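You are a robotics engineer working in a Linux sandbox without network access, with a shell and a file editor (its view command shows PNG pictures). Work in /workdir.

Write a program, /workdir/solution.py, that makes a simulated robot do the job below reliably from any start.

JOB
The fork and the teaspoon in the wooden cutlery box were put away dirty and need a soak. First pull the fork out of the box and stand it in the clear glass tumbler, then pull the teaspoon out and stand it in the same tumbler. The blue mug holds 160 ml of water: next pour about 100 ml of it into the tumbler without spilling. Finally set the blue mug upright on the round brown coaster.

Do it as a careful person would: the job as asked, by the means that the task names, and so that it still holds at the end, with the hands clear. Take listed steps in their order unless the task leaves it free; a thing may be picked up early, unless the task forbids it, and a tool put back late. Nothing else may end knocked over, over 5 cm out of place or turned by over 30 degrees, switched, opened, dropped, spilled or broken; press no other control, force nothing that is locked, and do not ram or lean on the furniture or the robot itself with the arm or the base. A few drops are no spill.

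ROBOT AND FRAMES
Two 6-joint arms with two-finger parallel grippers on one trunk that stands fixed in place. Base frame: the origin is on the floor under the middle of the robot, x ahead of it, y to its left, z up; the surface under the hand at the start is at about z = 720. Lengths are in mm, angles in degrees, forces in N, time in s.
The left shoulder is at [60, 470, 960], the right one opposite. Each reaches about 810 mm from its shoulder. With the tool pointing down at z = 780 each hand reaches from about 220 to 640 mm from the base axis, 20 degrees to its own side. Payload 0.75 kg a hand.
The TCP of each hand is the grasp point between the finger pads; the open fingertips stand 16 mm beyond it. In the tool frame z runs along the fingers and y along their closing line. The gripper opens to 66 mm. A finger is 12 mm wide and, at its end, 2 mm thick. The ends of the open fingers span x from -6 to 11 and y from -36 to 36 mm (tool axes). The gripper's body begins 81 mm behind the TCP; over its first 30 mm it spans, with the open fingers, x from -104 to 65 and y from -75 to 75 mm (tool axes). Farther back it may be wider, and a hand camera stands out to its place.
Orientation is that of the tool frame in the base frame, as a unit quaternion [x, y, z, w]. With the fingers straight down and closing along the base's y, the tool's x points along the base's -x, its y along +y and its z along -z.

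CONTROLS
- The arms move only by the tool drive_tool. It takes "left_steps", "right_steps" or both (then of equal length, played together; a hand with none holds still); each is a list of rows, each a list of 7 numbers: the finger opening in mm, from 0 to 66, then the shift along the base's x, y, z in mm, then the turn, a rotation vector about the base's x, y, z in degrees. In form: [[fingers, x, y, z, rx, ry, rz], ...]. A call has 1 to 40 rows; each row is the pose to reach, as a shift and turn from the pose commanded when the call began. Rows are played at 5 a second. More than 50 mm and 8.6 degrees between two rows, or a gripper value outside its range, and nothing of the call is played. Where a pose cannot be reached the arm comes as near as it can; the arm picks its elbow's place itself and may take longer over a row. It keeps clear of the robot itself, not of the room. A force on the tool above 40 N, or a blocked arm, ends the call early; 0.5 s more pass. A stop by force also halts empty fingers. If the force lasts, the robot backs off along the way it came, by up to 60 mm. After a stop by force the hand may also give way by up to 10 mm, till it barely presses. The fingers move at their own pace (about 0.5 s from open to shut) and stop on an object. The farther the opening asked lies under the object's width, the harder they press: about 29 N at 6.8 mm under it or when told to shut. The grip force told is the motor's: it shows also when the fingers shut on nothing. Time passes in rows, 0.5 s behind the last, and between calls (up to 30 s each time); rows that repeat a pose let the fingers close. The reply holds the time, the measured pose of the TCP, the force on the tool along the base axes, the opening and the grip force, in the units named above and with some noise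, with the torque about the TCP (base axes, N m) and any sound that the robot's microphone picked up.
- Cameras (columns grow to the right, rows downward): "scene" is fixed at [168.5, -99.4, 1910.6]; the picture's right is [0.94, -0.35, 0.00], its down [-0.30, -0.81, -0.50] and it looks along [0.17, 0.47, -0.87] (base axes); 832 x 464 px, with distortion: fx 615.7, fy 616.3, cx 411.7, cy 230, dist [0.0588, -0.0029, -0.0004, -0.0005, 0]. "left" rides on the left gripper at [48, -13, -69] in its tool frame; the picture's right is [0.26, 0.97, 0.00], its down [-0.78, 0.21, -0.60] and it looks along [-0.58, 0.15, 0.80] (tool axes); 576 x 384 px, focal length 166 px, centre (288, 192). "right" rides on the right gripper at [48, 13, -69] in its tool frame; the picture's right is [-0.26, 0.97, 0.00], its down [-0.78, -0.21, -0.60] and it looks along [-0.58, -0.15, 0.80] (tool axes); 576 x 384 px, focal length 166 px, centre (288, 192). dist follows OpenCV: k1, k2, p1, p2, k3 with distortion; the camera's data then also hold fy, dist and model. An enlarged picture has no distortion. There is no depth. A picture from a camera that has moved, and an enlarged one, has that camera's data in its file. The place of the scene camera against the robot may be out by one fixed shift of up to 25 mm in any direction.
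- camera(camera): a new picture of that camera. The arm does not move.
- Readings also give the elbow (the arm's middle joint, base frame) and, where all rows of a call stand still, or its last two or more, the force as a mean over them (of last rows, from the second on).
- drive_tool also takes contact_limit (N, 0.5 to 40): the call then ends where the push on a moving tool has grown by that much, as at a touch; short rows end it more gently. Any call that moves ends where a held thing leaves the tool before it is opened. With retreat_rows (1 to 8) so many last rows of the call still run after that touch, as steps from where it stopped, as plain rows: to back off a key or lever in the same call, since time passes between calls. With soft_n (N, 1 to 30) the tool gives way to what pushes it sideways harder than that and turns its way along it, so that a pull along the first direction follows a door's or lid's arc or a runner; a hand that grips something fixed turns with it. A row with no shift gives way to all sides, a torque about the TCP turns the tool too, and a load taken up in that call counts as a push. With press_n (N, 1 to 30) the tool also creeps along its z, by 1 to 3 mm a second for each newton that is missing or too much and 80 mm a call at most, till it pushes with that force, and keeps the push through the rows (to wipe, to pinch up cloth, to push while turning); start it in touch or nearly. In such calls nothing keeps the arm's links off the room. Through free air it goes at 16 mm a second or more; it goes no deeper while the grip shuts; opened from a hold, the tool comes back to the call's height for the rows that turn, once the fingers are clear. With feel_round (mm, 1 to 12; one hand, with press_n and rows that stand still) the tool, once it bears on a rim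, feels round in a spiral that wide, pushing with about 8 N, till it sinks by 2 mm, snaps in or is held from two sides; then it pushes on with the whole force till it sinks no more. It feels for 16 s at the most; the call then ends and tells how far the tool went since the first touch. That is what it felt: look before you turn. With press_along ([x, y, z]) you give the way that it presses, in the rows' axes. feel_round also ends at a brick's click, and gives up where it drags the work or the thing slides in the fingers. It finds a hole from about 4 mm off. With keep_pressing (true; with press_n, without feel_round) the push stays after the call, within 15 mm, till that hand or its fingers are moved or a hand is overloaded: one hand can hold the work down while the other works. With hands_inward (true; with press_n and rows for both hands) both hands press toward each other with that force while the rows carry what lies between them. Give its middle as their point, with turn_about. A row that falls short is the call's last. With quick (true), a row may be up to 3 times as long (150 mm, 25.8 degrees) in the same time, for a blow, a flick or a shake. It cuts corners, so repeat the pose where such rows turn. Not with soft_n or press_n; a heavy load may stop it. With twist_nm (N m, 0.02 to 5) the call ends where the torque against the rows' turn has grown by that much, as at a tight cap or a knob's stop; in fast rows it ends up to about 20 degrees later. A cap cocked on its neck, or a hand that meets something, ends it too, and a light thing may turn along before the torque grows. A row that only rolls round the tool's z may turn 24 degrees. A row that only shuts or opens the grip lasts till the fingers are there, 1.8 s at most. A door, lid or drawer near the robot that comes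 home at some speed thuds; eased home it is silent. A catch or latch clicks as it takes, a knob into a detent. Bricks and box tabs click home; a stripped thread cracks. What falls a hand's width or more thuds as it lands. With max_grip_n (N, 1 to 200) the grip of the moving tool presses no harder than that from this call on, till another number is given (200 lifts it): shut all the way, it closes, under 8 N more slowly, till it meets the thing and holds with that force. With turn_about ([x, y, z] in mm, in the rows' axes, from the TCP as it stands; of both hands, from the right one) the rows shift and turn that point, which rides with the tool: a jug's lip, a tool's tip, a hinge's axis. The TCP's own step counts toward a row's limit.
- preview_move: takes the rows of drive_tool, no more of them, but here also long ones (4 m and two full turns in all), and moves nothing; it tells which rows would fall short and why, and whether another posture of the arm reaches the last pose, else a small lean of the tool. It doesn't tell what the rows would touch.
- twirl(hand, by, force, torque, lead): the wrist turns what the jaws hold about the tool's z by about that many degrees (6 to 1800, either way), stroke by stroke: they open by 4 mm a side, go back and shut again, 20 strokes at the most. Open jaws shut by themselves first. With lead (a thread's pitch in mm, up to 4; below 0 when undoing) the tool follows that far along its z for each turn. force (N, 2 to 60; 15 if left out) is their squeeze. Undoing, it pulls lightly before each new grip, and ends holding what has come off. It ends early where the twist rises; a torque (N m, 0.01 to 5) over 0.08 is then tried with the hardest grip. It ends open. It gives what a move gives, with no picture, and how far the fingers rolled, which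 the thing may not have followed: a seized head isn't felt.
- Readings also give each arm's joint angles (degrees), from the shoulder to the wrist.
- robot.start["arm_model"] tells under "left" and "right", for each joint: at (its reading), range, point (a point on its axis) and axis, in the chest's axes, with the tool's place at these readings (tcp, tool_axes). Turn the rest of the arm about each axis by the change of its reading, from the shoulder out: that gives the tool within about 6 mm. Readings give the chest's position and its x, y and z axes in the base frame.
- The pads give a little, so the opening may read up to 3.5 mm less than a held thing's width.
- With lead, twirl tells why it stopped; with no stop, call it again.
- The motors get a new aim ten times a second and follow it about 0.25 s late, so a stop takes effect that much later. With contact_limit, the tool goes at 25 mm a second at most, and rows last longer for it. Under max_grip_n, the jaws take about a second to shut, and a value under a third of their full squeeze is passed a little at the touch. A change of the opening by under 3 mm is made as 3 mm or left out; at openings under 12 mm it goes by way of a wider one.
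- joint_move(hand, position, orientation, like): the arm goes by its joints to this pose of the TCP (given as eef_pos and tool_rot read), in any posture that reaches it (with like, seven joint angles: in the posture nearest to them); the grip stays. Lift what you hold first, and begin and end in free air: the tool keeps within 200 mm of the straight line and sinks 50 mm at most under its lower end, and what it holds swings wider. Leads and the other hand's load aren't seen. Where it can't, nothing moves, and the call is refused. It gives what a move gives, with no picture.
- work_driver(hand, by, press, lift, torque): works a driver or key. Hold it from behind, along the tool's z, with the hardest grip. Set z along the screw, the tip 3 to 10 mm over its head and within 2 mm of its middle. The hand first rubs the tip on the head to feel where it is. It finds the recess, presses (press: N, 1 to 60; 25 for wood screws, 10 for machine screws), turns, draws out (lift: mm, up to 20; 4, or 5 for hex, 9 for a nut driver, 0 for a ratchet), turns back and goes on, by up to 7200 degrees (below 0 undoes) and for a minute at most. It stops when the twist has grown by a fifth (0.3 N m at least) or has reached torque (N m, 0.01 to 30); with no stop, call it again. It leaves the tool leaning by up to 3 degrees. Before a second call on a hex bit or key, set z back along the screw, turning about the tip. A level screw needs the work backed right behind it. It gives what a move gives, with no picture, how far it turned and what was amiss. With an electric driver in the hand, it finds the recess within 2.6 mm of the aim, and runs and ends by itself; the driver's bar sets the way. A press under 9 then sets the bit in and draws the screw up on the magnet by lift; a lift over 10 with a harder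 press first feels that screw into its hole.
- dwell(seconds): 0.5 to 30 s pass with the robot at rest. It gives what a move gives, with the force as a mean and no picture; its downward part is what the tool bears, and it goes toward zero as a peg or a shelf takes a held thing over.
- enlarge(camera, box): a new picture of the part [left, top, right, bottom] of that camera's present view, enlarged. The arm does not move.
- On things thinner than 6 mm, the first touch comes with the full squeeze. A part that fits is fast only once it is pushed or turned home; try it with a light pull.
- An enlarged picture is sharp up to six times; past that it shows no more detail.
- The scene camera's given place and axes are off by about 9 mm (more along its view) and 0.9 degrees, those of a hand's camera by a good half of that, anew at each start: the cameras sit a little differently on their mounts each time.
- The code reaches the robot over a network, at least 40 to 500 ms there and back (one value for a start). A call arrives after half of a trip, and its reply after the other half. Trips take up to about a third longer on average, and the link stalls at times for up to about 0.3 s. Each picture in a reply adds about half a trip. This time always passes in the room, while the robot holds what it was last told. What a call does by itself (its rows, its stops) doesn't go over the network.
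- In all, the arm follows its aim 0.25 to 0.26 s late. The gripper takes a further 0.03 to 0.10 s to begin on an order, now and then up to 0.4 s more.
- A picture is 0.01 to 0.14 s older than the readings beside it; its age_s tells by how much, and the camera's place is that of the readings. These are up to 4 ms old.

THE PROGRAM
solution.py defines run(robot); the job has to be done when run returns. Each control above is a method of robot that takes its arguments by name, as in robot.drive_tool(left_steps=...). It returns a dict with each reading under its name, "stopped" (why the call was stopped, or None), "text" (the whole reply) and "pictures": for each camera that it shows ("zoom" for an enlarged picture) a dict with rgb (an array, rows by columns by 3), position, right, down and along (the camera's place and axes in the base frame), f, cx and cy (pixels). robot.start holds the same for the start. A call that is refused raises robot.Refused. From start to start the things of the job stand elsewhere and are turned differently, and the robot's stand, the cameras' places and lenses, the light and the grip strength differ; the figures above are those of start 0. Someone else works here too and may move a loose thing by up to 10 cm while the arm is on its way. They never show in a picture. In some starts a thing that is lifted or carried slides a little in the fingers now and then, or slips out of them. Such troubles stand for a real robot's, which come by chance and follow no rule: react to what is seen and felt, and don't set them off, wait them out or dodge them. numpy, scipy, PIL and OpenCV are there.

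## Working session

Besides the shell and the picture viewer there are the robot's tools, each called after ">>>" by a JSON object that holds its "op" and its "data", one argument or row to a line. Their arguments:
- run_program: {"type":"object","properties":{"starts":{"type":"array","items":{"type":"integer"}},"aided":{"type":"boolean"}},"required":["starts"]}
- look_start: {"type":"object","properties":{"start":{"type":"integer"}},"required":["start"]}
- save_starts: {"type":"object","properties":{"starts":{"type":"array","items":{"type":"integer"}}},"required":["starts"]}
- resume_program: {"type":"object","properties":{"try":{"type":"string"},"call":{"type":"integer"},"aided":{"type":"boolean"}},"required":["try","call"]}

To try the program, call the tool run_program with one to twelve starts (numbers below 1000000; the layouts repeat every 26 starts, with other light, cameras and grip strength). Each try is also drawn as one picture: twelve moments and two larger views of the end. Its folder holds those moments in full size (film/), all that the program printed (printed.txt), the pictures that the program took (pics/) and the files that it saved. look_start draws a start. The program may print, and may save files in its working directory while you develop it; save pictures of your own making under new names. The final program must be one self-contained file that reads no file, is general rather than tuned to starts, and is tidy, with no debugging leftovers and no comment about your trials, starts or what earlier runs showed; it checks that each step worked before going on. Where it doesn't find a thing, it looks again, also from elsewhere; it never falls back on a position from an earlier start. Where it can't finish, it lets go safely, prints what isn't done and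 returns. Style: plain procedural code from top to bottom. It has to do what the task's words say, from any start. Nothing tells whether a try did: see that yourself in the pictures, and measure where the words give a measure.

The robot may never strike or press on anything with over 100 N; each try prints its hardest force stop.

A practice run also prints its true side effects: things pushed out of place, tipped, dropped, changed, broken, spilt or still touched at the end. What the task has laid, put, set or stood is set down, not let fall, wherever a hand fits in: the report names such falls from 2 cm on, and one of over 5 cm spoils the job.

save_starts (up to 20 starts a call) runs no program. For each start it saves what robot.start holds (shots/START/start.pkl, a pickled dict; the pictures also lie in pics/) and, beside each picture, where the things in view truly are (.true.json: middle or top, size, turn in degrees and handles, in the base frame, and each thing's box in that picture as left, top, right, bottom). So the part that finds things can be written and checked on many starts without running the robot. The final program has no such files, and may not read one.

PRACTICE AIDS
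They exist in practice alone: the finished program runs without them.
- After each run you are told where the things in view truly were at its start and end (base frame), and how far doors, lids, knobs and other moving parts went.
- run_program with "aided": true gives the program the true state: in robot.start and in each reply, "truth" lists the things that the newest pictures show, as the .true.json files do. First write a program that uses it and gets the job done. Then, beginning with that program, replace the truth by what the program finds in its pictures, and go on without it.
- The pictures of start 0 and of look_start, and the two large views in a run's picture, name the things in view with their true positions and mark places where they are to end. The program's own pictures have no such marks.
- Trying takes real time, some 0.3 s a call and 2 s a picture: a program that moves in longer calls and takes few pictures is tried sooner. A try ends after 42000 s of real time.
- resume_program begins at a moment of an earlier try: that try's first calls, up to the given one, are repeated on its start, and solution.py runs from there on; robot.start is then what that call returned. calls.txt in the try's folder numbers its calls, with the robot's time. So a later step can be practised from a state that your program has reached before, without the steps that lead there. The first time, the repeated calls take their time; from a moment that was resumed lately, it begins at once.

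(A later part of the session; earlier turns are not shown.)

```bash
cd /workdir && cat runs/021_start3/log.txt | cut -c1-200
```

```text
start [ 60.4  54.9  53.6  20.8  55.6 115.6] F [-12.4 -20.1  -0.6] w 44.0 0.1 z 806.8
soft [ 60.4  54.9  54.1  21.   55.  115.4] F [-0.3 -0.4  0.3] w 6.5 6.1 z 805.2
hard [ 60.4  54.9  54.2  21.   55.  115.4] F [-0.2 -1.4 -0.1] w 6.5 5.9 z 805.2
j2 -0.7 [ 60.4  54.8  54.2  21.   54.9 115.4] F [13.9 25.8 -3.3] w 6.5 6.3 z 805.2
j2 -1.4 [ 60.3  54.8  54.2  21.1  56.2 115.3] F [-3.5 -4.5 -5.8] w 6.2 5.2 z 805.2
j2 -2.1 [ 60.3  54.8  54.1  21.   56.9 115.4] F [ 1.8  3.8 -9.2] w 5.7 4.4 z 805.7
j2 -2.8 [ 60.2  54.6  54.   20.9  57.7 115.5] F [ -2.   -3.4 -11.7] w 5.7 4.5 z 807.0
j2 -3.5 [ 60.3  54.2  54.   20.8  58.4 115.5] F [ -0.6   0.4 -12.9] w 5.9 4.7 z 811.0
j2 -4.2 [ 60.3  53.7  54.   20.7  59.2 115.9] F [  0.2  -0.2 -14.3] w 6.5 6.2 z 815.8
j2 -4.9 [ 60.3  53.7  53.2  20.7  60.7 115.9] F [ -0.3  -1.6 -15.7] w 6.8 7.6 z 820.0
j2 -5.6 [ 60.3  53.6  53.2  20.6  61.  115.9] F [  7.9  15.3 -18.1] w 6.8 7.4 z 820.2
  1 c13 t233 held mug 0.18 [-14.5  30.8  46.6] moved [ 0.1 -0.4  0.8] [ 0.9  0.4 -0. ] 
j23 0 [ 60.4  53.8  54.   20.7  61.5 115.9] F [12.1 19.5 -0.2] w 5.7 3.2 z 814.1
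j23 1 [ 60.5  53.8  54.4  20.9  61.7 115.9] F [11.9 22.5 -2. ] w 5.4 3.9 z 811.7
j23 2 [ 60.6  53.7  55.6  21.   61.6 115.7] F [14.2 28.1 -4.5] w 5.7 4.7 z 806.9
j23 3 [ 60.7  53.1  56.6  20.9  61.2 115.8] F [13.9 27.4 -5.2] w 5.9 5.0 z 806.7
j23 4 [ 60.6  52.6  57.6  20.8  61.1 115.8] F [13.2 26.5 -5.1] w 5.9 4.4 z 806.6
j23 5 [ 60.6  51.6  59.5  21.   60.6 115.5] F [14.1 28.3 -4.8] w 6.2 5.8 z 806.8
cpu 0
```

```bash
cd /workdir && wc -l src/*.py && ls v tools runs
```

```text
  226 src/a_arm.py
  217 src/b_eye.py
  249 src/c_plan.py
  143 src/d_find.py
  151 src/e_moves.py
  168 src/f_job.py
 1154 total
runs:
003_start9
004_start9
005_start9
006_start3
006_start9
007_start9
008_start9
009_start9
010_start9
011_start0
011_start14
011_start20
011_start3
011_start7
012_start3
012_start9
013_start3
014_start11
014_start3
015_start0
015_start5
016_start0
016_start1
016_start11
016_start16
016_start2
016_start20
016_start24
016_start4
016_start6
016_start8
017_start3
018_start3
019_start3
020_start3
021_start3

tools:
__pycache__
build.py
calls.py
cmd.py
common.py
cutgeo.py
dbg.py
dev.py
errfit.py
errfit2.py
kin.py
lay.py
look.py
mont.py
mot.py
prog.py
rec.py
show.py
vis.py

v:
a.png
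b.png
c.png
dev.py
e1.txt
e2.txt
err0.pkl
err14.pkl
err20.pkl
err3.pkl
err7.pkl
exp1.py
exp2.py
exp3.py
exp4.py
exp5.py
resume.py
t1.py
t10.py
t11.py
t12.py
t13.py
t2.py
t3.py
t4.py
t5.py
t6.py
t7.py
t8.py
t9.py
tmp.py
```

```bash
cd /workdir && cat src/a_arm.py
```

```text
import cv2
import numpy as np
from scipy.spatial.transform import Rotation

X, Y, Z = np.eye(3)
TABLE = 720.0
SIDE = {"left": 1, "right": -1}

# Arm: link lengths, the bend of the upper arm, and the joint ranges that plans may use.
# The elbow stays bent, since in a straight arm the joints' friction reads as a large force.
UPPER, FORE, HAND, BEND = 305.9, 300.0, 199.7, 11.31
LOWEST = np.array([-170, -95, 50, -168, 14, -168])
HIGHEST = np.array([170, 66, 165, 168, 120, 168])
TOOL_AXES = np.array([[0.0, 0, 1], [0, 1, 0], [-1, 0, 0]])
LAG = np.array([0.18, 0.95, 0.44, 0.28, 0.2, 0.22])
SAG = np.array([0, 1.25, 0.2, 0, 0, 0]) / 500
# Degrees that each joint gives under the filled mug, for each millimetre of its lever.
GIVE = np.array([0, 0.0022, 0.0025, 0.015, 0.015, 0.015])
# Usual size of the arm's errors: six joint offsets, the stand's height, the hand camera's turn and shift.
ERROR_SIZES = np.array([0.05, 0.6, 0.6, 1.5, 2.2, 2.0, 5.0, 0.5, 0.5, 0.5, 6.0, 5.0, 7.0])
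OPEN = 66

rig = {}


class Trouble(Exception):
    """A step of the job did not work."""


# ---------------------------------------------------------------- geometry

def turn(vectors):
    """Rotation matrices of rotation vectors in degrees."""
    vectors = np.asarray(vectors, float)
    matrices = Rotation.from_rotvec(np.radians(vectors.reshape(-1, 3))).as_matrix()
    return matrices.reshape(vectors.shape[:-1] + (3, 3))


def turn_vector(matrices):
    vectors = Rotation.from_matrix(matrices.reshape(-1, 3, 3)).as_rotvec()
    return np.degrees(vectors).reshape(matrices.shape[:-1])


def spin(axis, degrees):
    return turn(np.multiply.outer(degrees, axis))


def back(R):
    return np.swapaxes(R, -1, -2)


def rotated(R, v):
    return (R @ np.asarray(v, float)[..., None])[..., 0]


def size(v):
    return np.linalg.norm(v, axis=-1)


def unit(v):
    return v / size(v)[..., None]


def wrapped(degrees):
    return (degrees + 180) % 360 - 180


def bearing(v):
    return np.degrees(np.arctan2(v[..., 1], v[..., 0]))


def pose(p, R=np.eye(3)):
    """4 x 4 poses from positions and rotations."""
    p = np.asarray(p, float)
    T = np.zeros(np.broadcast_shapes(p.shape[:-1], R.shape[:-2]) + (4, 4))
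    T[..., :3, :3], T[..., :3, 3], T[..., 3, 3] = R, p, 1
    return T


def place(T):
    return T[..., :3, 3]


def axes(T):
    return T[..., :3, :3]


def undo(T):
    return pose(-rotated(back(axes(T)), place(T)), back(axes(T)))


def shifted(T, by):
    return pose(place(T) + by, axes(T))


def placed(T, points):
    """The points (any shape) of a thing, for each of the poses T."""
    flat = points.reshape(-1, 3) @ back(axes(T)) + place(T)[..., None, :]
    return flat.reshape(T.shape[:-2] + points.shape)


def between(a, b, count):
    """Poses on the straight way from a to b, both included, along a new last-but-two axis."""
    s = np.linspace(0, 1, count)[:, None]
    sweep = turn(turn_vector(axes(b) @ back(axes(a)))[..., None, :] * s)
    return pose(place(a)[..., None, :] * (1 - s) + place(b)[..., None, :] * s, sweep @ axes(a)[..., None, :, :])


# ---------------------------------------------------------------- the arm

def shoulder():
    return np.array([60.0, 470.0 * SIDE[rig["hand"]], 960.0])


def forward(q):
    """Tool pose and elbow place for the six joint angles."""
    yaw = spin(Z, q[..., 0])
    elbow = shoulder() + (yaw @ spin(Y, q[..., 1] + BEND))[..., 2] * UPPER
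    forearm = yaw @ spin(Y, q[..., 1] + q[..., 2] - 90)
    R = forearm @ spin(X, q[..., 3]) @ spin(Y, q[..., 4]) @ spin(X, q[..., 5]) @ TOOL_AXES
    return pose(elbow + forearm[..., 0] * FORE + R[..., 2] * HAND, R), elbow


def inverse(T):
    """Joint angles for tool poses, elbow up. Out of reach, the elbow comes out straight."""
    wrist = place(T) - axes(T)[..., 2] * HAND - shoulder()
    reach = np.clip(size(wrist), 50, UPPER + FORE - 0.01)
    rise = np.degrees(np.arccos((UPPER**2 + reach**2 - FORE**2) / (2 * UPPER * reach)))
    fold = np.degrees(np.arccos((UPPER**2 + FORE**2 - reach**2) / (2 * UPPER * FORE)))
    q1 = bearing(wrist)
    q2 = np.degrees(np.arctan2(size(wrist[..., :2]), wrist[..., 2])) - rise - BEND
    q3 = 180 - fold + BEND
    M = back(spin(Z, q1) @ spin(Y, q2 + q3 - 90)) @ axes(T) @ TOOL_AXES.T
    rest = np.degrees([np.arctan2(M[..., 1, 0], -M[..., 2, 0]), np.arccos(np.clip(M[..., 0, 0], -1, 1)),
                       np.arctan2(M[..., 0, 1], M[..., 0, 2])])
    return np.stack([q1, q2, q3, *rest], -1)


def reading(name):
    return rig["readings"][rig["hand"] + "_" + name]


def read_pose():
    return pose(reading("eef_pos"), Rotation.from_quat(reading("tool_rot")).as_matrix())


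def true_pose(q, errors):
    """Where the tool really is at the read joint angles q, given the arm's errors."""
    return shifted(forward(q + errors[..., :6])[0], errors[..., 6:7] * Z)


def joints_for(T):
    """The joint readings at which the tool really stands at T."""
    return inverse(shifted(T, -rig["errors"][6] * Z)) - rig["errors"][:6]


def joints():
    return inverse(read_pose())


def tool():
    return true_pose(joints(), rig["errors"])


def drive(rows, **options):
    reply = rig["robot"].drive_tool(**{rig["hand"] + "_steps": np.array(rows, float).tolist()}, **options)
    rig["readings"] = reply
    return reply["stopped"] or ("out of reach" if "out of reach" in reply["text"] else None)


def levers(q):
    """How many millimetres the held thing's middle sinks for each radian of each joint."""
    nudged = forward(q[..., None, :] + np.vstack([np.zeros(6), np.degrees(0.001) * np.eye(6)]))[0]
    heights = placed(nudged, rig["middle"])[..., 2]
    return (heights[..., :1] - heights[..., 1:]) / 0.001


def aim_for(q, lead, weight):
    """The pose to command so that the soft joints come to rest at q, bearing a share of the filled mug's weight."""
    sag = size((place(forward(q)[0]) - shoulder())[..., :2])[..., None] * SAG + weight[..., None] * GIVE * levers(q)
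    return forward(q + lead - sag)[0]


def follow(path, speed=130.0, spin_rate=28.0, weight=None):
    """Play a path of joint angles smoothly, leading each joint by its lag and sag. Returns why it stopped."""
    path = np.vstack([joints(), path])
    weight = rig["weight"] if weight is None else weight
    T = forward(path)[0]
    swing = np.maximum(size(turn_vector(axes(T[1:]) @ back(axes(T[:-1])))), np.abs(np.diff(path[:, 2])) * 1.3)
    clock = np.r_[0, np.cumsum(np.maximum(size(np.diff(place(T), axis=0)) / speed, swing / spin_rate))]
    count = int(np.ceil(5 * (clock[-1] + abs(weight - rig["weight"])) + 1e-6))
    ramp = min(count, 4)
    pace = np.convolve(np.ones(count), np.ones(ramp))
    s = np.r_[0, np.cumsum(pace), pace.sum()] / pace.sum()
    steps = np.stack([np.interp(s * clock[-1], clock, column) for column in path.T], 1)
    leads = [rig["lead"]]
    for change in np.diff(steps, axis=0):
        leads.append(np.clip(leads[-1] + np.clip(8 * change, -0.8, 0.8), -LAG, LAG))
    aims = aim_for(steps, np.array(leads), rig["weight"] + s * (weight - rig["weight"]))
    rig["weight"] = weight
    for first in range(0, len(aims) - 1, 40):
        start, ends = aims[first], aims[first + 1:first + 41]
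        stopped = drive(np.c_[np.full(len(ends), rig["opening"]), place(ends) - place(start),
                              turn_vector(axes(ends) @ axes(start).T)])
        if stopped:
            rig.update(lead=np.zeros(6), weight=0.0)
            return stopped
    rig["lead"] = np.clip(leads[-1] + 0.5 * (steps[-1] - joints()), -LAG, LAG)
    return None


def take_hand(hand):
    rig.update(hand=hand, opening=OPEN, lead=-LAG * [0, 0.3, 0.3, 0, 0, 0], errors=np.zeros(len(ERROR_SIZES)),
               doubt=np.diag(np.r_[np.ones(6), ERROR_SIZES]**2), held=None, hold=None, weight=0.0, middle=np.zeros(3))


def facing(heading, pitch=0.0, roll=0.0):
    """Tool axes: pitched up from straight down toward the heading, then rolled about the fingers."""
    return spin(Z, heading) @ spin(Y, 90 - np.asarray(pitch)) @ TOOL_AXES @ spin(Z, roll)


def park():
    """Rise clear of the table, then swing the arm out to its own side."""
    here = tool()
    raised = joints_for(between(here, shifted(here, max(0, 1060 - here[2, 3]) * Z), 8))
    follow(np.vstack([raised, np.linspace(raised[-1], [0, -25, 100, 0, 100, 0], 12)]), 170)
```

```bash
cd /workdir && cat src/b_eye.py
```

```text
# ---------------------------------------------------------------- pictures

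def camera_pose(pic):
    return pose(pic["position"], np.array([pic["right"], pic["down"], pic["along"]]).T)


def filed(pic):
    """A picture with the arm's joints and the camera's nominal pose in the tool frame."""
    return dict(pic, joints=joints(), lens=undo(read_pose()) @ camera_pose(pic))


def eye(pic, errors, in_hand=False):
    """The real pose of the camera that took a picture, in the base frame or the tool frame."""
    lens = pose(place(pic["lens"]) + errors[..., 10:13], turn(errors[..., 7:10]) @ axes(pic["lens"]))
    return lens if in_hand else true_pose(pic["joints"], errors) @ lens


def pixels(pic, points):
    """Pixel coordinates of points given in the camera's frame."""
    scale = np.float32(pic["f"]) / np.maximum(points[..., 2:], 1)
    return points[..., :2] * scale + np.float32([pic["cx"] - 0.5, pic["cy"] - 0.5])


def project(pic, points, in_hand=False):
    return pixels(pic, placed(undo(eye(pic, rig["errors"], in_hand)), np.asarray(points, float)))


def sample(image, at):
    flat = at.reshape(-1, 2).astype(np.float32)
    grid = np.vstack([flat, np.zeros((-len(flat) % 2048, 2), np.float32)]).reshape(-1, 2048, 2)
    values = cv2.remap(image, grid, None, cv2.INTER_LINEAR).reshape((-1,) + image.shape[2:])
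    return values[:len(flat)].reshape(at.shape[:-1] + image.shape[2:])


def rest(seconds=0.5):
    rig["readings"] = rig["robot"].dwell(seconds=seconds)


def wide_view():
    rest()
    return filed(rig["robot"].camera(camera=rig["hand"])["pictures"][rig["hand"]])


def close_view(points):
    """An enlarged picture from the hand's camera that takes in these points."""
    rest()
    extent = np.array([2 * rig["cx"], 2 * rig["cy"]]).round()
    at = project(dict(rig, joints=joints()), points).reshape(-1, 2)
    half = extent * np.clip((np.ptp(at, axis=0) / extent).max() / 2, 1 / 12, 0.45)
    middle = np.clip((at.min(0) + at.max(0)) / 2, half, extent - half)
    box = np.r_[middle - half, middle + half].round().astype(int).tolist()
    return filed(rig["robot"].enlarge(camera=rig["hand"], box=box)["pictures"]["zoom"])


def tones(pic):
    """Log brightness, warmth (red over blue) and redness (red over green) of a picture."""
    if "tones" not in pic:
        r, g, b = np.log(cv2.GaussianBlur(pic["rgb"].astype(np.float32), (0, 0), 1.0) + 15).transpose(2, 0, 1)
        pic["tones"] = np.dstack([(r + g + b) / 3, r - b, r - g])
    return pic["tones"]


def edges(pic, blur):
    """Thin edges as vectors of about unit strength, spread over blur pixels.

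    They are double-angle vectors, or in a picture marked "blue" vectors that point to the bluer side.
    """
    if "edges" not in pic:
        image = -tones(pic)[..., 1] if "blue" in pic else tones(pic) * np.float32([1, 0.8, 0.8])
        slope = cv2.Sobel(image, -1, 1, 0, scale=1 / 8) + 1j * cv2.Sobel(image, -1, 0, 1, scale=1 / 8)
        vector = slope if "blue" in pic else (slope**2).sum(2)
        steep = (np.abs(vector) if "blue" in pic else np.sqrt(np.abs(vector))).astype(np.float32)
        angle = np.angle(vector) / (1 if "blue" in pic else 2)
        at = np.dstack(np.meshgrid(np.arange(image.shape[1]), np.arange(image.shape[0])))
        step = np.dstack([np.cos(angle), np.sin(angle)])
        crest = (steep >= sample(steep, at + step)) & (steep >= sample(steep, at - step))
        vector *= crest * steep**2 / (steep**2 + (0.025 if "blue" in pic else 0.012)**2) / (np.abs(vector) + 1e-12)
        pic["edges"] = {0: np.dstack([vector.real, vector.imag]).astype(np.float32)}
    if blur not in pic["edges"]:
        pic["edges"][blur] = cv2.GaussianBlur(pic["edges"][0], (0, 0), blur) * (2.5 * blur)
    return pic["edges"][blur]


def marked_blue(pic):
    return {**{key: value for key, value in pic.items() if key != "edges"}, "blue": True}


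# ---------------------------------------------------------------- fitting outlines to edges

def dashes(corners, step=3.0):
    """A line through the corners as short pieces: an array of pairs of points."""
    pieces = []
    for a, b in zip(np.array(corners[:-1], float), np.array(corners[1:], float)):
        points = np.linspace(a, b, 1 + max(1, round(size(b - a) / step)))
        pieces.append(np.stack([points[:-1], points[1:]], 1))
    return np.concatenate(pieces)


def ring(radius, height, first=0.0, last=360.0, count=41):
    angles = np.radians(np.linspace(first, last, count))
    points = np.c_[radius * np.cos(angles), radius * np.sin(angles), np.full(count, height)]
    return np.stack([points[:-1], points[1:]], 1)


def flanks(viewer, low, high):
    """The two side outlines of a round body between two (radius, height) levels, and its near foot."""
    toward, half = bearing(viewer), np.degrees(np.arccos(min(high[0] / size(viewer[:2]), 1)))
    if half < 55:
        return np.zeros((0, 2, 3))
    lines = [dashes([spin(Z, toward + side * half) @ [r, 0, z] for r, z in (low, high)], 6) for side in (1, -1)]
    return np.concatenate(lines + [ring(low[0] - 1, low[1] - 5, toward - 0.7 * half, toward + 0.7 * half, 14)])


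def strokes(pic, seen_from, outline):
    """Middles and normals in the picture of an outline's pieces, for poses in the camera's frame."""
    ends = pixels(pic, placed(seen_from.astype(np.float32), outline.astype(np.float32)))
    along = ends[..., 1, :] - ends[..., 0, :]
    along /= np.hypot(along[..., :1], along[..., 1:]) + 1e-6
    return (ends[..., 0, :] + ends[..., 1, :]) / 2, along[..., ::-1] * np.float32([-1, 1])


def agreement(pic, at, normal, blur):
    edge, nx, ny = sample(edges(pic, blur), at), normal[..., 0], normal[..., 1]
    if "blue" not in pic:
        nx, ny = nx * nx - ny * ny, 2 * nx * ny
    return np.minimum(edge[..., 0] * nx + edge[..., 1] * ny, 1)


def fit(pics, outline_from, guess, spread, in_hand=False, tries=6000, blur=4.0, learn_above=None):
    """Fit a thing's outline to the edges of pictures. Returns its pose and a score from 0 to 1.

    spread holds the doubt about the guess: three shifts and three turns, in the thing's own axes.
    With learn_above, the arm's errors are fitted along, and kept when the score exceeds it.
    With no spread, the doubt is what the last such fit left, of the thing and the errors together.
    """
    doubt = rig["doubt"] * (1 if learn_above else 1e-8)
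    if spread is None:
        doubt[:2, :2] += 2.5**2 * np.eye(2)
    else:
        doubt[:6], doubt[:, :6] = 0, 0
        doubt[:6, :6] = np.diag(spread)**2
    scale = np.linalg.cholesky(doubt)
    outlines = [outline_from(place(undo(guess) @ eye(pic, rig["errors"], in_hand))) for pic in pics]

    def unpack(x):
        change = x @ scale.T
        return guess @ pose(change[..., :3], turn(change[..., 3:6])), rig["errors"] + change[..., 6:]

    def drawn(x):
        T, errors = unpack(x)
        return [(pic, *strokes(pic, undo(eye(pic, errors, in_hand)) @ T, o)) for pic, o in zip(pics, outlines)]

    def slopes(x):
        views = drawn(np.vstack([x, x + 0.02 * np.eye(len(x))]))
        return [(pic, at[0], n[0], ((at[1:] - at[0]) * n[0]).sum(-1).T / 0.02) for pic, at, n in views]

    def scores(xs, soft):
        return np.concatenate([np.mean([agreement(*view, soft).mean(-1) for view in drawn(part)], 0)
                               for part in np.array_split(xs, 1 + len(xs) // 2000)])

    def ranked(xs, soft):
        return xs[np.argsort(0.004 * (xs**2).sum(1) - scores(xs, soft))]

    def polished(x):
        for reach in (4, 3, 2, 1.5, 1.5, 1.2):
            offsets = np.linspace(-2 * reach, 2 * reach, 25)
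            A, b = [np.eye(len(x))], [-x]
            for pic, at, n, slope in slopes(x):
                pull = np.maximum(agreement(pic, at[:, None] + n[:, None] * offsets[:, None], n[:, None], 0.8), 0)
                pull = pull**2 * np.exp(-0.5 * (offsets / reach)**2)
                near = pull * (np.abs(offsets - offsets[pull.argmax(1), None]) <= 1.5)
                weight = np.sqrt(pull.max(1)) / reach
                A.append(slope * weight[:, None])
                b.append((near * offsets).sum(1) / (near.sum(1) + 1e-9) * weight)
            A = np.vstack(A)
            left = np.linalg.inv(A.T @ A)
            x = x + left @ A.T @ np.concatenate(b)
        return x, left

    slope = np.vstack([view[3] for view in slopes(np.zeros(len(scale)))])
    _, gains, ways = np.linalg.svd(slope / np.sqrt(len(slope)), full_matrices=False)
    chance = np.random.default_rng(0)
    xs = chance.normal(size=(tries, 6)) @ ways[:6]
    for soft in (blur, 0.75 * blur, 0.5 * blur):
        xs = ranked(xs, soft)[:tries // 60]
        nudges = chance.normal(size=(12 * len(xs), 6)) / np.hypot(2 * gains[:6] / soft, 2)
        xs = np.vstack([xs, np.repeat(xs, 12, 0) + nudges @ ways[:6]])
    results = [polished(x) for x in ranked(xs, 0.5 * blur)[:160:20]]
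    x, left = max(results, key=lambda result: scores(result[0][None], 1.0)[0] - 0.004 * result[0] @ result[0])
    score = scores(x[None], 1.0)[0]
    T, errors = unpack(x)
    if learn_above and score > learn_above:
        rig.update(errors=errors, doubt=scale @ left @ scale.T)
    return T, score


def box_outline(viewer):
    rim = np.array([(-50, -42), (50, -42), (50, 42), (-50, 42), (-50, -42)], float)
    parts = [dashes(np.c_[rim, np.full(5, 95)], 6)]
    for a, b in ((-45, -2.5), (2.5, 45)):
        parts.append(dashes([(a, -37, 95), (b, -37, 95), (b, 37, 95), (a, 37, 95), (a, -37, 95)], 6))
    for a, b in zip(rim[:-1], rim[1:]):
        if (viewer[:2] - (a + b) / 2) @ (a + b) > 0:
            parts.append(dashes([(*a, 95), (*a, 0), (*b, 0), (*b, 95)], 7))
    return np.concatenate(parts)


def finger_outline(viewer):
    parts = []
    for side in (1, -1):
        a, b = np.array([8.5, side * 35, 16.5]), np.array([-0.6, side * 33, 15.9])
        parts += [dashes([a, a + 28 * np.array([0.226, side * 0.376, -1])], 1.5),
                  dashes([b, b + 50 * np.array([-0.343, side * 0.091, -1])], 2),
                  dashes([a - [0, side * 1.9, 0], b], 0.8)]
    return np.concatenate(parts)
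```

```bash
cd /workdir && cat src/c_plan.py
```

```text
# ---------------------------------------------------------------- shapes of the things

# Cutlery as it leans toward +y, from its foot to its top: y, z and half width, measured from where it is gripped.
PROFILES = {
    "fork": np.array([(-114, -133, 5), (-92, -101, 5.3), (-75, -82, 4.8), (-59, -63, 3.8), (-48, -47, 2.8),
                      (-42, -41, 4.3), (-33, -34, 8.8), (-23, -29, 12), (-15, -25, 12.3), (-8, -19, 11.2),
                      (-3, -11, 10.3), (0.6, 3, 10), (3.4, 21, 10)]),
    "teaspoon": np.array([(-76, -108, 3), (-68, -101, 12), (-59, -89, 14), (-52, -73, 9), (-47, -59, 2.2),
                          (-30, -39, 2.5), (-18, -23, 3.8), (-9, -12, 4.2), (-1, -1.5, 4.6), (5, 10, 4.8)]),
}
SLOPES = {"fork": 77.0, "teaspoon": 57.0}
IN_BOX = {"fork": (-24, 79.6, 139), "teaspoon": (24, 47, 111)}
GRIP_ROLL = {"fork": 10.0, "teaspoon": 30.0}
CUTLERY_OPENING = 42

MUG_HEIGHT, MUG_BORE, MUG_FLOOR = 95.0, 34.6, 8.0
MUG_LIP = np.array([0, 0, MUG_HEIGHT])
TUMBLER_HEIGHT, TUMBLER_FLOOR, COASTER_HEIGHT = 92.0, 11.0, 6.0

# Room taken by each thing: middle x and y, half length and width, rounding radius, bottom, top.
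BULK = {
    "box": [(0, 0, 50, 42, 0, 0, 95)],
    "wall": [(165, 0, 100, 1500, 0, 0, 900)],
    "tumbler": [(0, 0, 0, 0, 40, 0, 92)],
    "mug": [(0, 0, 0, 0, 39, 0, 95), (58, 0, 12, 0, 7, 10, 88)],
    "coaster": [(0, 0, 0, 0, 50, 0, 6)],
    "kettle": [(0, 0, 0, 0, 92, 0, 130), (0, 0, 0, 0, 80, 0, 222), (0, 0, 0, 0, 30, 0, 242)],
    "jar": [(0, 0, 0, 0, 42, 0, 168)],
    "uncharted": [(0, 0, 2000, 2000, 0, 0, 225)],
    "table": [(0, 0, 2000, 2000, 0, -100, 0), (-125, 0, 300, 600, 0, 0, 110)],
}

world = {}


def spine(name, count=14):
    """Points along a piece of cutlery, with its half width."""
    profile = PROFILES[name]
    run = np.r_[0, np.cumsum(size(np.diff(profile[:, :2], axis=0)))]
    y, z, half = (np.interp(np.linspace(0, run[-1], count), run, column) for column in profile.T)
    return np.c_[np.zeros(count), y, z, half]


def balls_of(name):
    """Balls (x, y, z, radius) that fill a thing which is carried."""
    if name in PROFILES:
        return spine(name)
    wall = [np.c_[ring(28, z, count=10)[:, 0], np.full(9, 12.0)] for z in (11, 47, 84)]
    return np.vstack(wall + [(58, 0, 24, 11), (67, 0, 50, 12), (58, 0, 76, 11)])


def finger_balls(opening):
    return np.array([(x, side * (opening / 2 + y), z, r) for side in (1, -1) for x, y, z, r in
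                     ((4, 2, 11, 6), (4, 5, 0, 8), (4, 9, -14, 12), (4, 16, -30, 17), (4, 23, -52, 25))], float)


def hand_balls(opening):
    rail = [(0, y, -96, 24) for y in (-54, -18, 18, 54)]
    rest_of_it = [(50, -13 * SIDE[rig["hand"]], -85, 24), (-68, 0, -115, 40), (0, 0, -135, 42), (0, 0, -190, 45)]
    return np.vstack([finger_balls(opening), rail, rest_of_it])


def carried(T, balls):
    """Balls moved by poses; the poses' and the balls' leading axes broadcast."""
    middles = balls[..., :3] @ back(axes(T)) + place(T)[..., None, :]
    return np.concatenate([middles, np.broadcast_to(balls[..., 3:], middles.shape[:-1] + (1,))], -1)


def gap(balls, ignoring=()):
    """The least distance from each set of balls to the known things."""
    balls = balls.astype(np.float32)
    least = np.full(balls.shape[:-1], 100, np.float32)
    for name, T in world.items():
        if name in ignoring:
            continue
        if name in PROFILES:
            for ball in carried(T, spine(name)).astype(np.float32):
                least = np.minimum(least, size(balls[..., :3] - ball[:3]) - ball[3])
            continue
        x, y, z = np.moveaxis(placed(undo(T).astype(np.float32), balls[..., :3]), -1, 0)
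        for mx, my, half_x, half_y, radius, bottom, top in BULK[name]:
            beside = np.hypot(np.maximum(np.abs(x - mx) - half_x, 0), np.maximum(np.abs(y - my) - half_y, 0)) - radius
            over = np.maximum(z - top, bottom - z)
            least = np.minimum(least, np.where((beside > 0) & (over > 0), np.hypot(beside, over),
                                               np.maximum(beside, over)))
    return (least - balls[..., 3]).min(-1)


def arm_balls(T, opening):
    elbow = forward(inverse(T))[1][..., None, :]
    wrist = (place(T) - axes(T)[..., 2] * HAND)[..., None, :]
    forearm = wrist + (elbow - wrist) * np.array([[0.17], [0.34], [0.51]])
    forearm = np.concatenate([forearm, np.full(forearm.shape[:-1] + (1,), 38.0)], -1)
    return np.concatenate([carried(T, hand_balls(opening)), forearm], -2)


def rate(paths, opening, load=None, arm_ignores=(), load_ignores=(), enough=35.0):
    """How good each path of tool poses is: its clearance plus a bonus for staying off the joints' ends.

    Below zero, a path is out of reach or touches something. load holds the carried balls in the tool frame.
    """
    q = joints_for(paths)
    room = np.minimum(q - LOWEST, HIGHEST - q).min((-1, -2))
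    ok = (room > 0) & (np.abs(np.diff(q, axis=-2)).max((-1, -2), initial=0) < 45)
    clear = np.full(ok.shape, -1000.0)
    clear[ok] = gap(arm_balls(paths[ok], opening), arm_ignores).min(-1)
    if load is not None:
        loads = np.broadcast_to(load, ok.shape + load.shape[-2:])[ok][:, None]
        clear[ok] = np.minimum(clear[ok], gap(carried(paths[ok], loads), load_ignores).min(-1))
    return np.where(clear > 0, np.minimum(clear, enough) + np.minimum(room, 15) * np.minimum(clear / 10, 1), -1000)


def unhidden(points, balls):
    """Which points, given in the tool frame, lie in the hand camera's picture and behind none of the balls."""
    lens = eye(rig, rig["errors"], True)
    rays, middles = points - place(lens), balls[:, :3] - place(lens)
    x, y, z = np.moveaxis(rays @ axes(lens), -1, 0)
    along = unit(rays) @ middles.T
    nearest = np.clip(along, 0, size(rays)[..., None])
    missed = (middles**2).sum(1) - 2 * nearest * along + nearest**2 > balls[:, 3]**2
    return (np.abs(x) < 1.6 * z) & (np.abs(y) < 1.1 * z) & missed.all(-1)


def load_balls():
    return carried(undo(rig["hold"]), balls_of(rig["held"])) if rig["held"] else None


def blinds():
    """The balls that hide a part of the hand camera's view."""
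    return np.vstack([finger_balls(rig["opening"])] + ([load_balls()] if rig["held"] else []))


def grid(*ranges):
    return [values.ravel() for values in np.meshgrid(*ranges, indexing="ij")]


def levelled(T):
    """The same poses with their z turned upright."""
    lean = np.cross(axes(T)[..., 2], Z)
    angle = np.degrees(np.arccos(np.clip(axes(T)[..., 2, 2], -1, 1)))
    return pose(place(T), turn(lean * (angle / (size(lean) + 1e-12))[..., None]) @ axes(T))


# ---------------------------------------------------------------- plans

def cutlery_grasps(name):
    """Ways to take a piece from where it is: merits, the tool in the piece's frame, and paths in and out."""
    piece = world[name]
    steep, roll, flip, slant = grid(np.arange(0, 81, 8), np.linspace(-1, 1, 7) * GRIP_ROLL[name], [0, 180], [1, -1])
    frame = spin(X, SLOPES[name] - 90)
    flat = pose([0, 0, 0], frame @ spin(Y, 180 - slant * (90 - steep)) @ spin(Z, flip)) @ pose([-4, 0, -3])
    grasps = piece @ pose([0, 0, 0], spin(frame[:, 2], roll)) @ flat
    foot = pose(placed(piece, spine(name)[0, :3]))
    lifted = pose(place(foot) + axes(piece) @ [0, 16, 112], spin(axes(world["box"])[:, 1], -18))
    way_in = between(grasps @ pose([0, 0, -60]), grasps, 4)
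    way_out = between(foot, lifted, 6) @ undo(foot) @ grasps[:, None]
    merit = rate(np.concatenate([way_in, way_out], 1), CUTLERY_OPENING, arm_ignores=[name], enough=12)
    return merit - 9 * np.abs(roll / GRIP_ROLL[name])**2, flat, way_in, way_out


def plan_piece(name, keep_free):
    """The hold that best suits taking a piece and standing it, with the paths into and out of the grasp."""
    merit, holds, way_in, way_out = cutlery_grasps(name)
    top = np.argsort(-merit)[:30]
    total = merit[top] + stand_merits(name, holds[top], keep_free)[0].max(1)
    best = top[total.argmax()]
    if total.max() < -100:
        raise Trouble("the %s cannot be reached" % name)
    return holds[best], way_in[best], way_out[best]


def stands(name):
    """Ways for a piece to go into the tumbler, as poses of the piece from above the rim down to the floor."""
    toward, roll = grid(np.arange(0, 360, 15), [0, -25, 25])
    points = spine(name, 60)[:, :3]
    foot = points[0]
    at_rim = points[np.argmax(size(points - foot) > 95)] - foot
    upright = spin(X, np.degrees(np.arctan2(at_rim[1], at_rim[2])))
    R = spin(Z, toward - 90) @ spin(X, -32) @ spin(Z, roll) @ upright
    base = place(world["tumbler"]) - rotated(R, foot)
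    end = base + rotated(spin(Z, toward), [-20, 0, TUMBLER_FLOOR + 2])
    return between(pose(base + (TUMBLER_HEIGHT + 30) * Z, R), pose(end, R), 5)


def stand_merits(name, holds, keep_free):
    """Merits of each hold with each way into the tumbler, and the tool's paths."""
    pieces = stands(name)
    paths = pieces[None] @ holds[:, None, None]
    away = paths[:, :, -1:] @ pose([0, 0, -60])
    merit = rate(np.concatenate([paths, away], 2), 36, arm_ignores=[name], enough=20)
    balls = carried(pieces, spine(name))
    merit += np.minimum(gap(balls, [name, "tumbler", "table"]).min(-1), 8) * 1.5
    resting = balls[:, -1, 7:] + (balls[:, -1, -1:] - balls[:, -1, :1]) * [0.15, 0.15, -0.1, 0]
    spare = (size(resting[:, :, None, :3] - keep_free[:, :3]) - keep_free[:, 3] - resting[:, :, None, 3]).min((1, 2))
    return merit + np.minimum(spare, 45) * 0.7 - np.tile([0, 4, 4], len(pieces) // 3), paths


def mug_holds():
    """Ways to pinch the mug's rim: the tool in the mug's frame, the mug on the side of the hand's camera."""
    around, slant = grid([-125, -105, -85, -65, -45, 45, 65, 85, 105, 125], [-34, -24, -12, 0, 12, 24, 34])
    R = spin(Z, around) @ spin(X, slant) @ facing(-90 * SIDE[rig["hand"]])
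    return pose(rotated(spin(Z, around), [36.8, 0, MUG_HEIGHT - 14]), R) @ pose([-4, 0, 0]), slant


def pour_poses(hold, heading, tilt):
    """The mug's poses with its lip, opposite the fingers, over the tumbler and pointing along the heading."""
    lip = bearing(-place(hold @ pose([4, 0, 0])))
    heading, tilt, lip = np.broadcast_arrays(heading, tilt, lip)
    R = spin(Z, heading) @ spin(Y, tilt) @ spin(Z, -lip)
    height = np.interp(tilt, [0, 20, 35, 45, 55, 70, 90], [122, 92, 62, 44, 33, 23, 16])
    spot = place(world["tumbler"]) + rotated(spin(Z, heading), [-13, 0, 0]) + (TUMBLER_HEIGHT + height)[..., None] * Z
    return pose(spot - rotated(R, rotated(spin(Z, lip), [37, 0, MUG_HEIGHT])), R)


def pour_merits(holds):
    headings = np.arange(0, 360, 10.0)
    paths = pour_poses(holds[:, None, None], headings[:, None], np.array([0, 18, 36, 52, 68, 86.0])) @ holds[:, None, None]
    load = carried(undo(holds), balls_of("mug"))[:, None]
    return rate(paths, 4, load, ["mug"], ["mug", "tumbler"]), headings, paths


def setting_merits(holds):
    mugs = pose(place(world["coaster"]) + COASTER_HEIGHT * Z, spin(Z, np.arange(0, 360, 10.0)))
    paths = between(shifted(mugs, 60 * Z), mugs, 3) @ holds[:, None, None]
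    paths = np.concatenate([paths, paths[:, :, -1:] @ pose([0, 0, -50])], 2)
    load = carried(undo(holds), balls_of("mug"))[:, None]
    return np.minimum(rate(paths[:, :, :3], 4, load, ["mug"], ["mug", "coaster", "table"]),
                      rate(paths[:, :, 2:], 30, arm_ignores=["mug"])), paths


def taking_paths(holds):
    grasps = world["mug"] @ holds
    return np.concatenate([between(grasps @ pose([0, 0, -55]), grasps, 3), shifted(grasps, 35 * Z)[..., None, :, :]], -3)


def plan_mug():
    """The hold that best suits taking, pouring and setting down, and the balls that these moves sweep."""
    holds, slant = mug_holds()
    taking = taking_paths(holds)
    (pouring, _, pours), (setting, sets) = pour_merits(holds), setting_merits(holds)
    merits = np.array([rate(taking, 44, arm_ignores=["mug"]), pouring.max(1), setting.max(1)])
    best = (merits.sum(0) + merits.min(0) - 0.3 * np.abs(slant)).argmax()
    if merits[:, best].min() < 0:
        return None, np.array([[0, 0, 0, 0.0]])
    swept = np.concatenate([taking[best], pours[best, pouring[best].argmax()], sets[best, setting[best].argmax()]])
    balls = [arm_balls(swept, 30), carried(swept @ undo(holds[best]), balls_of("mug"))]
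    return holds[best], np.concatenate(balls, 1).reshape(-1, 4)
```

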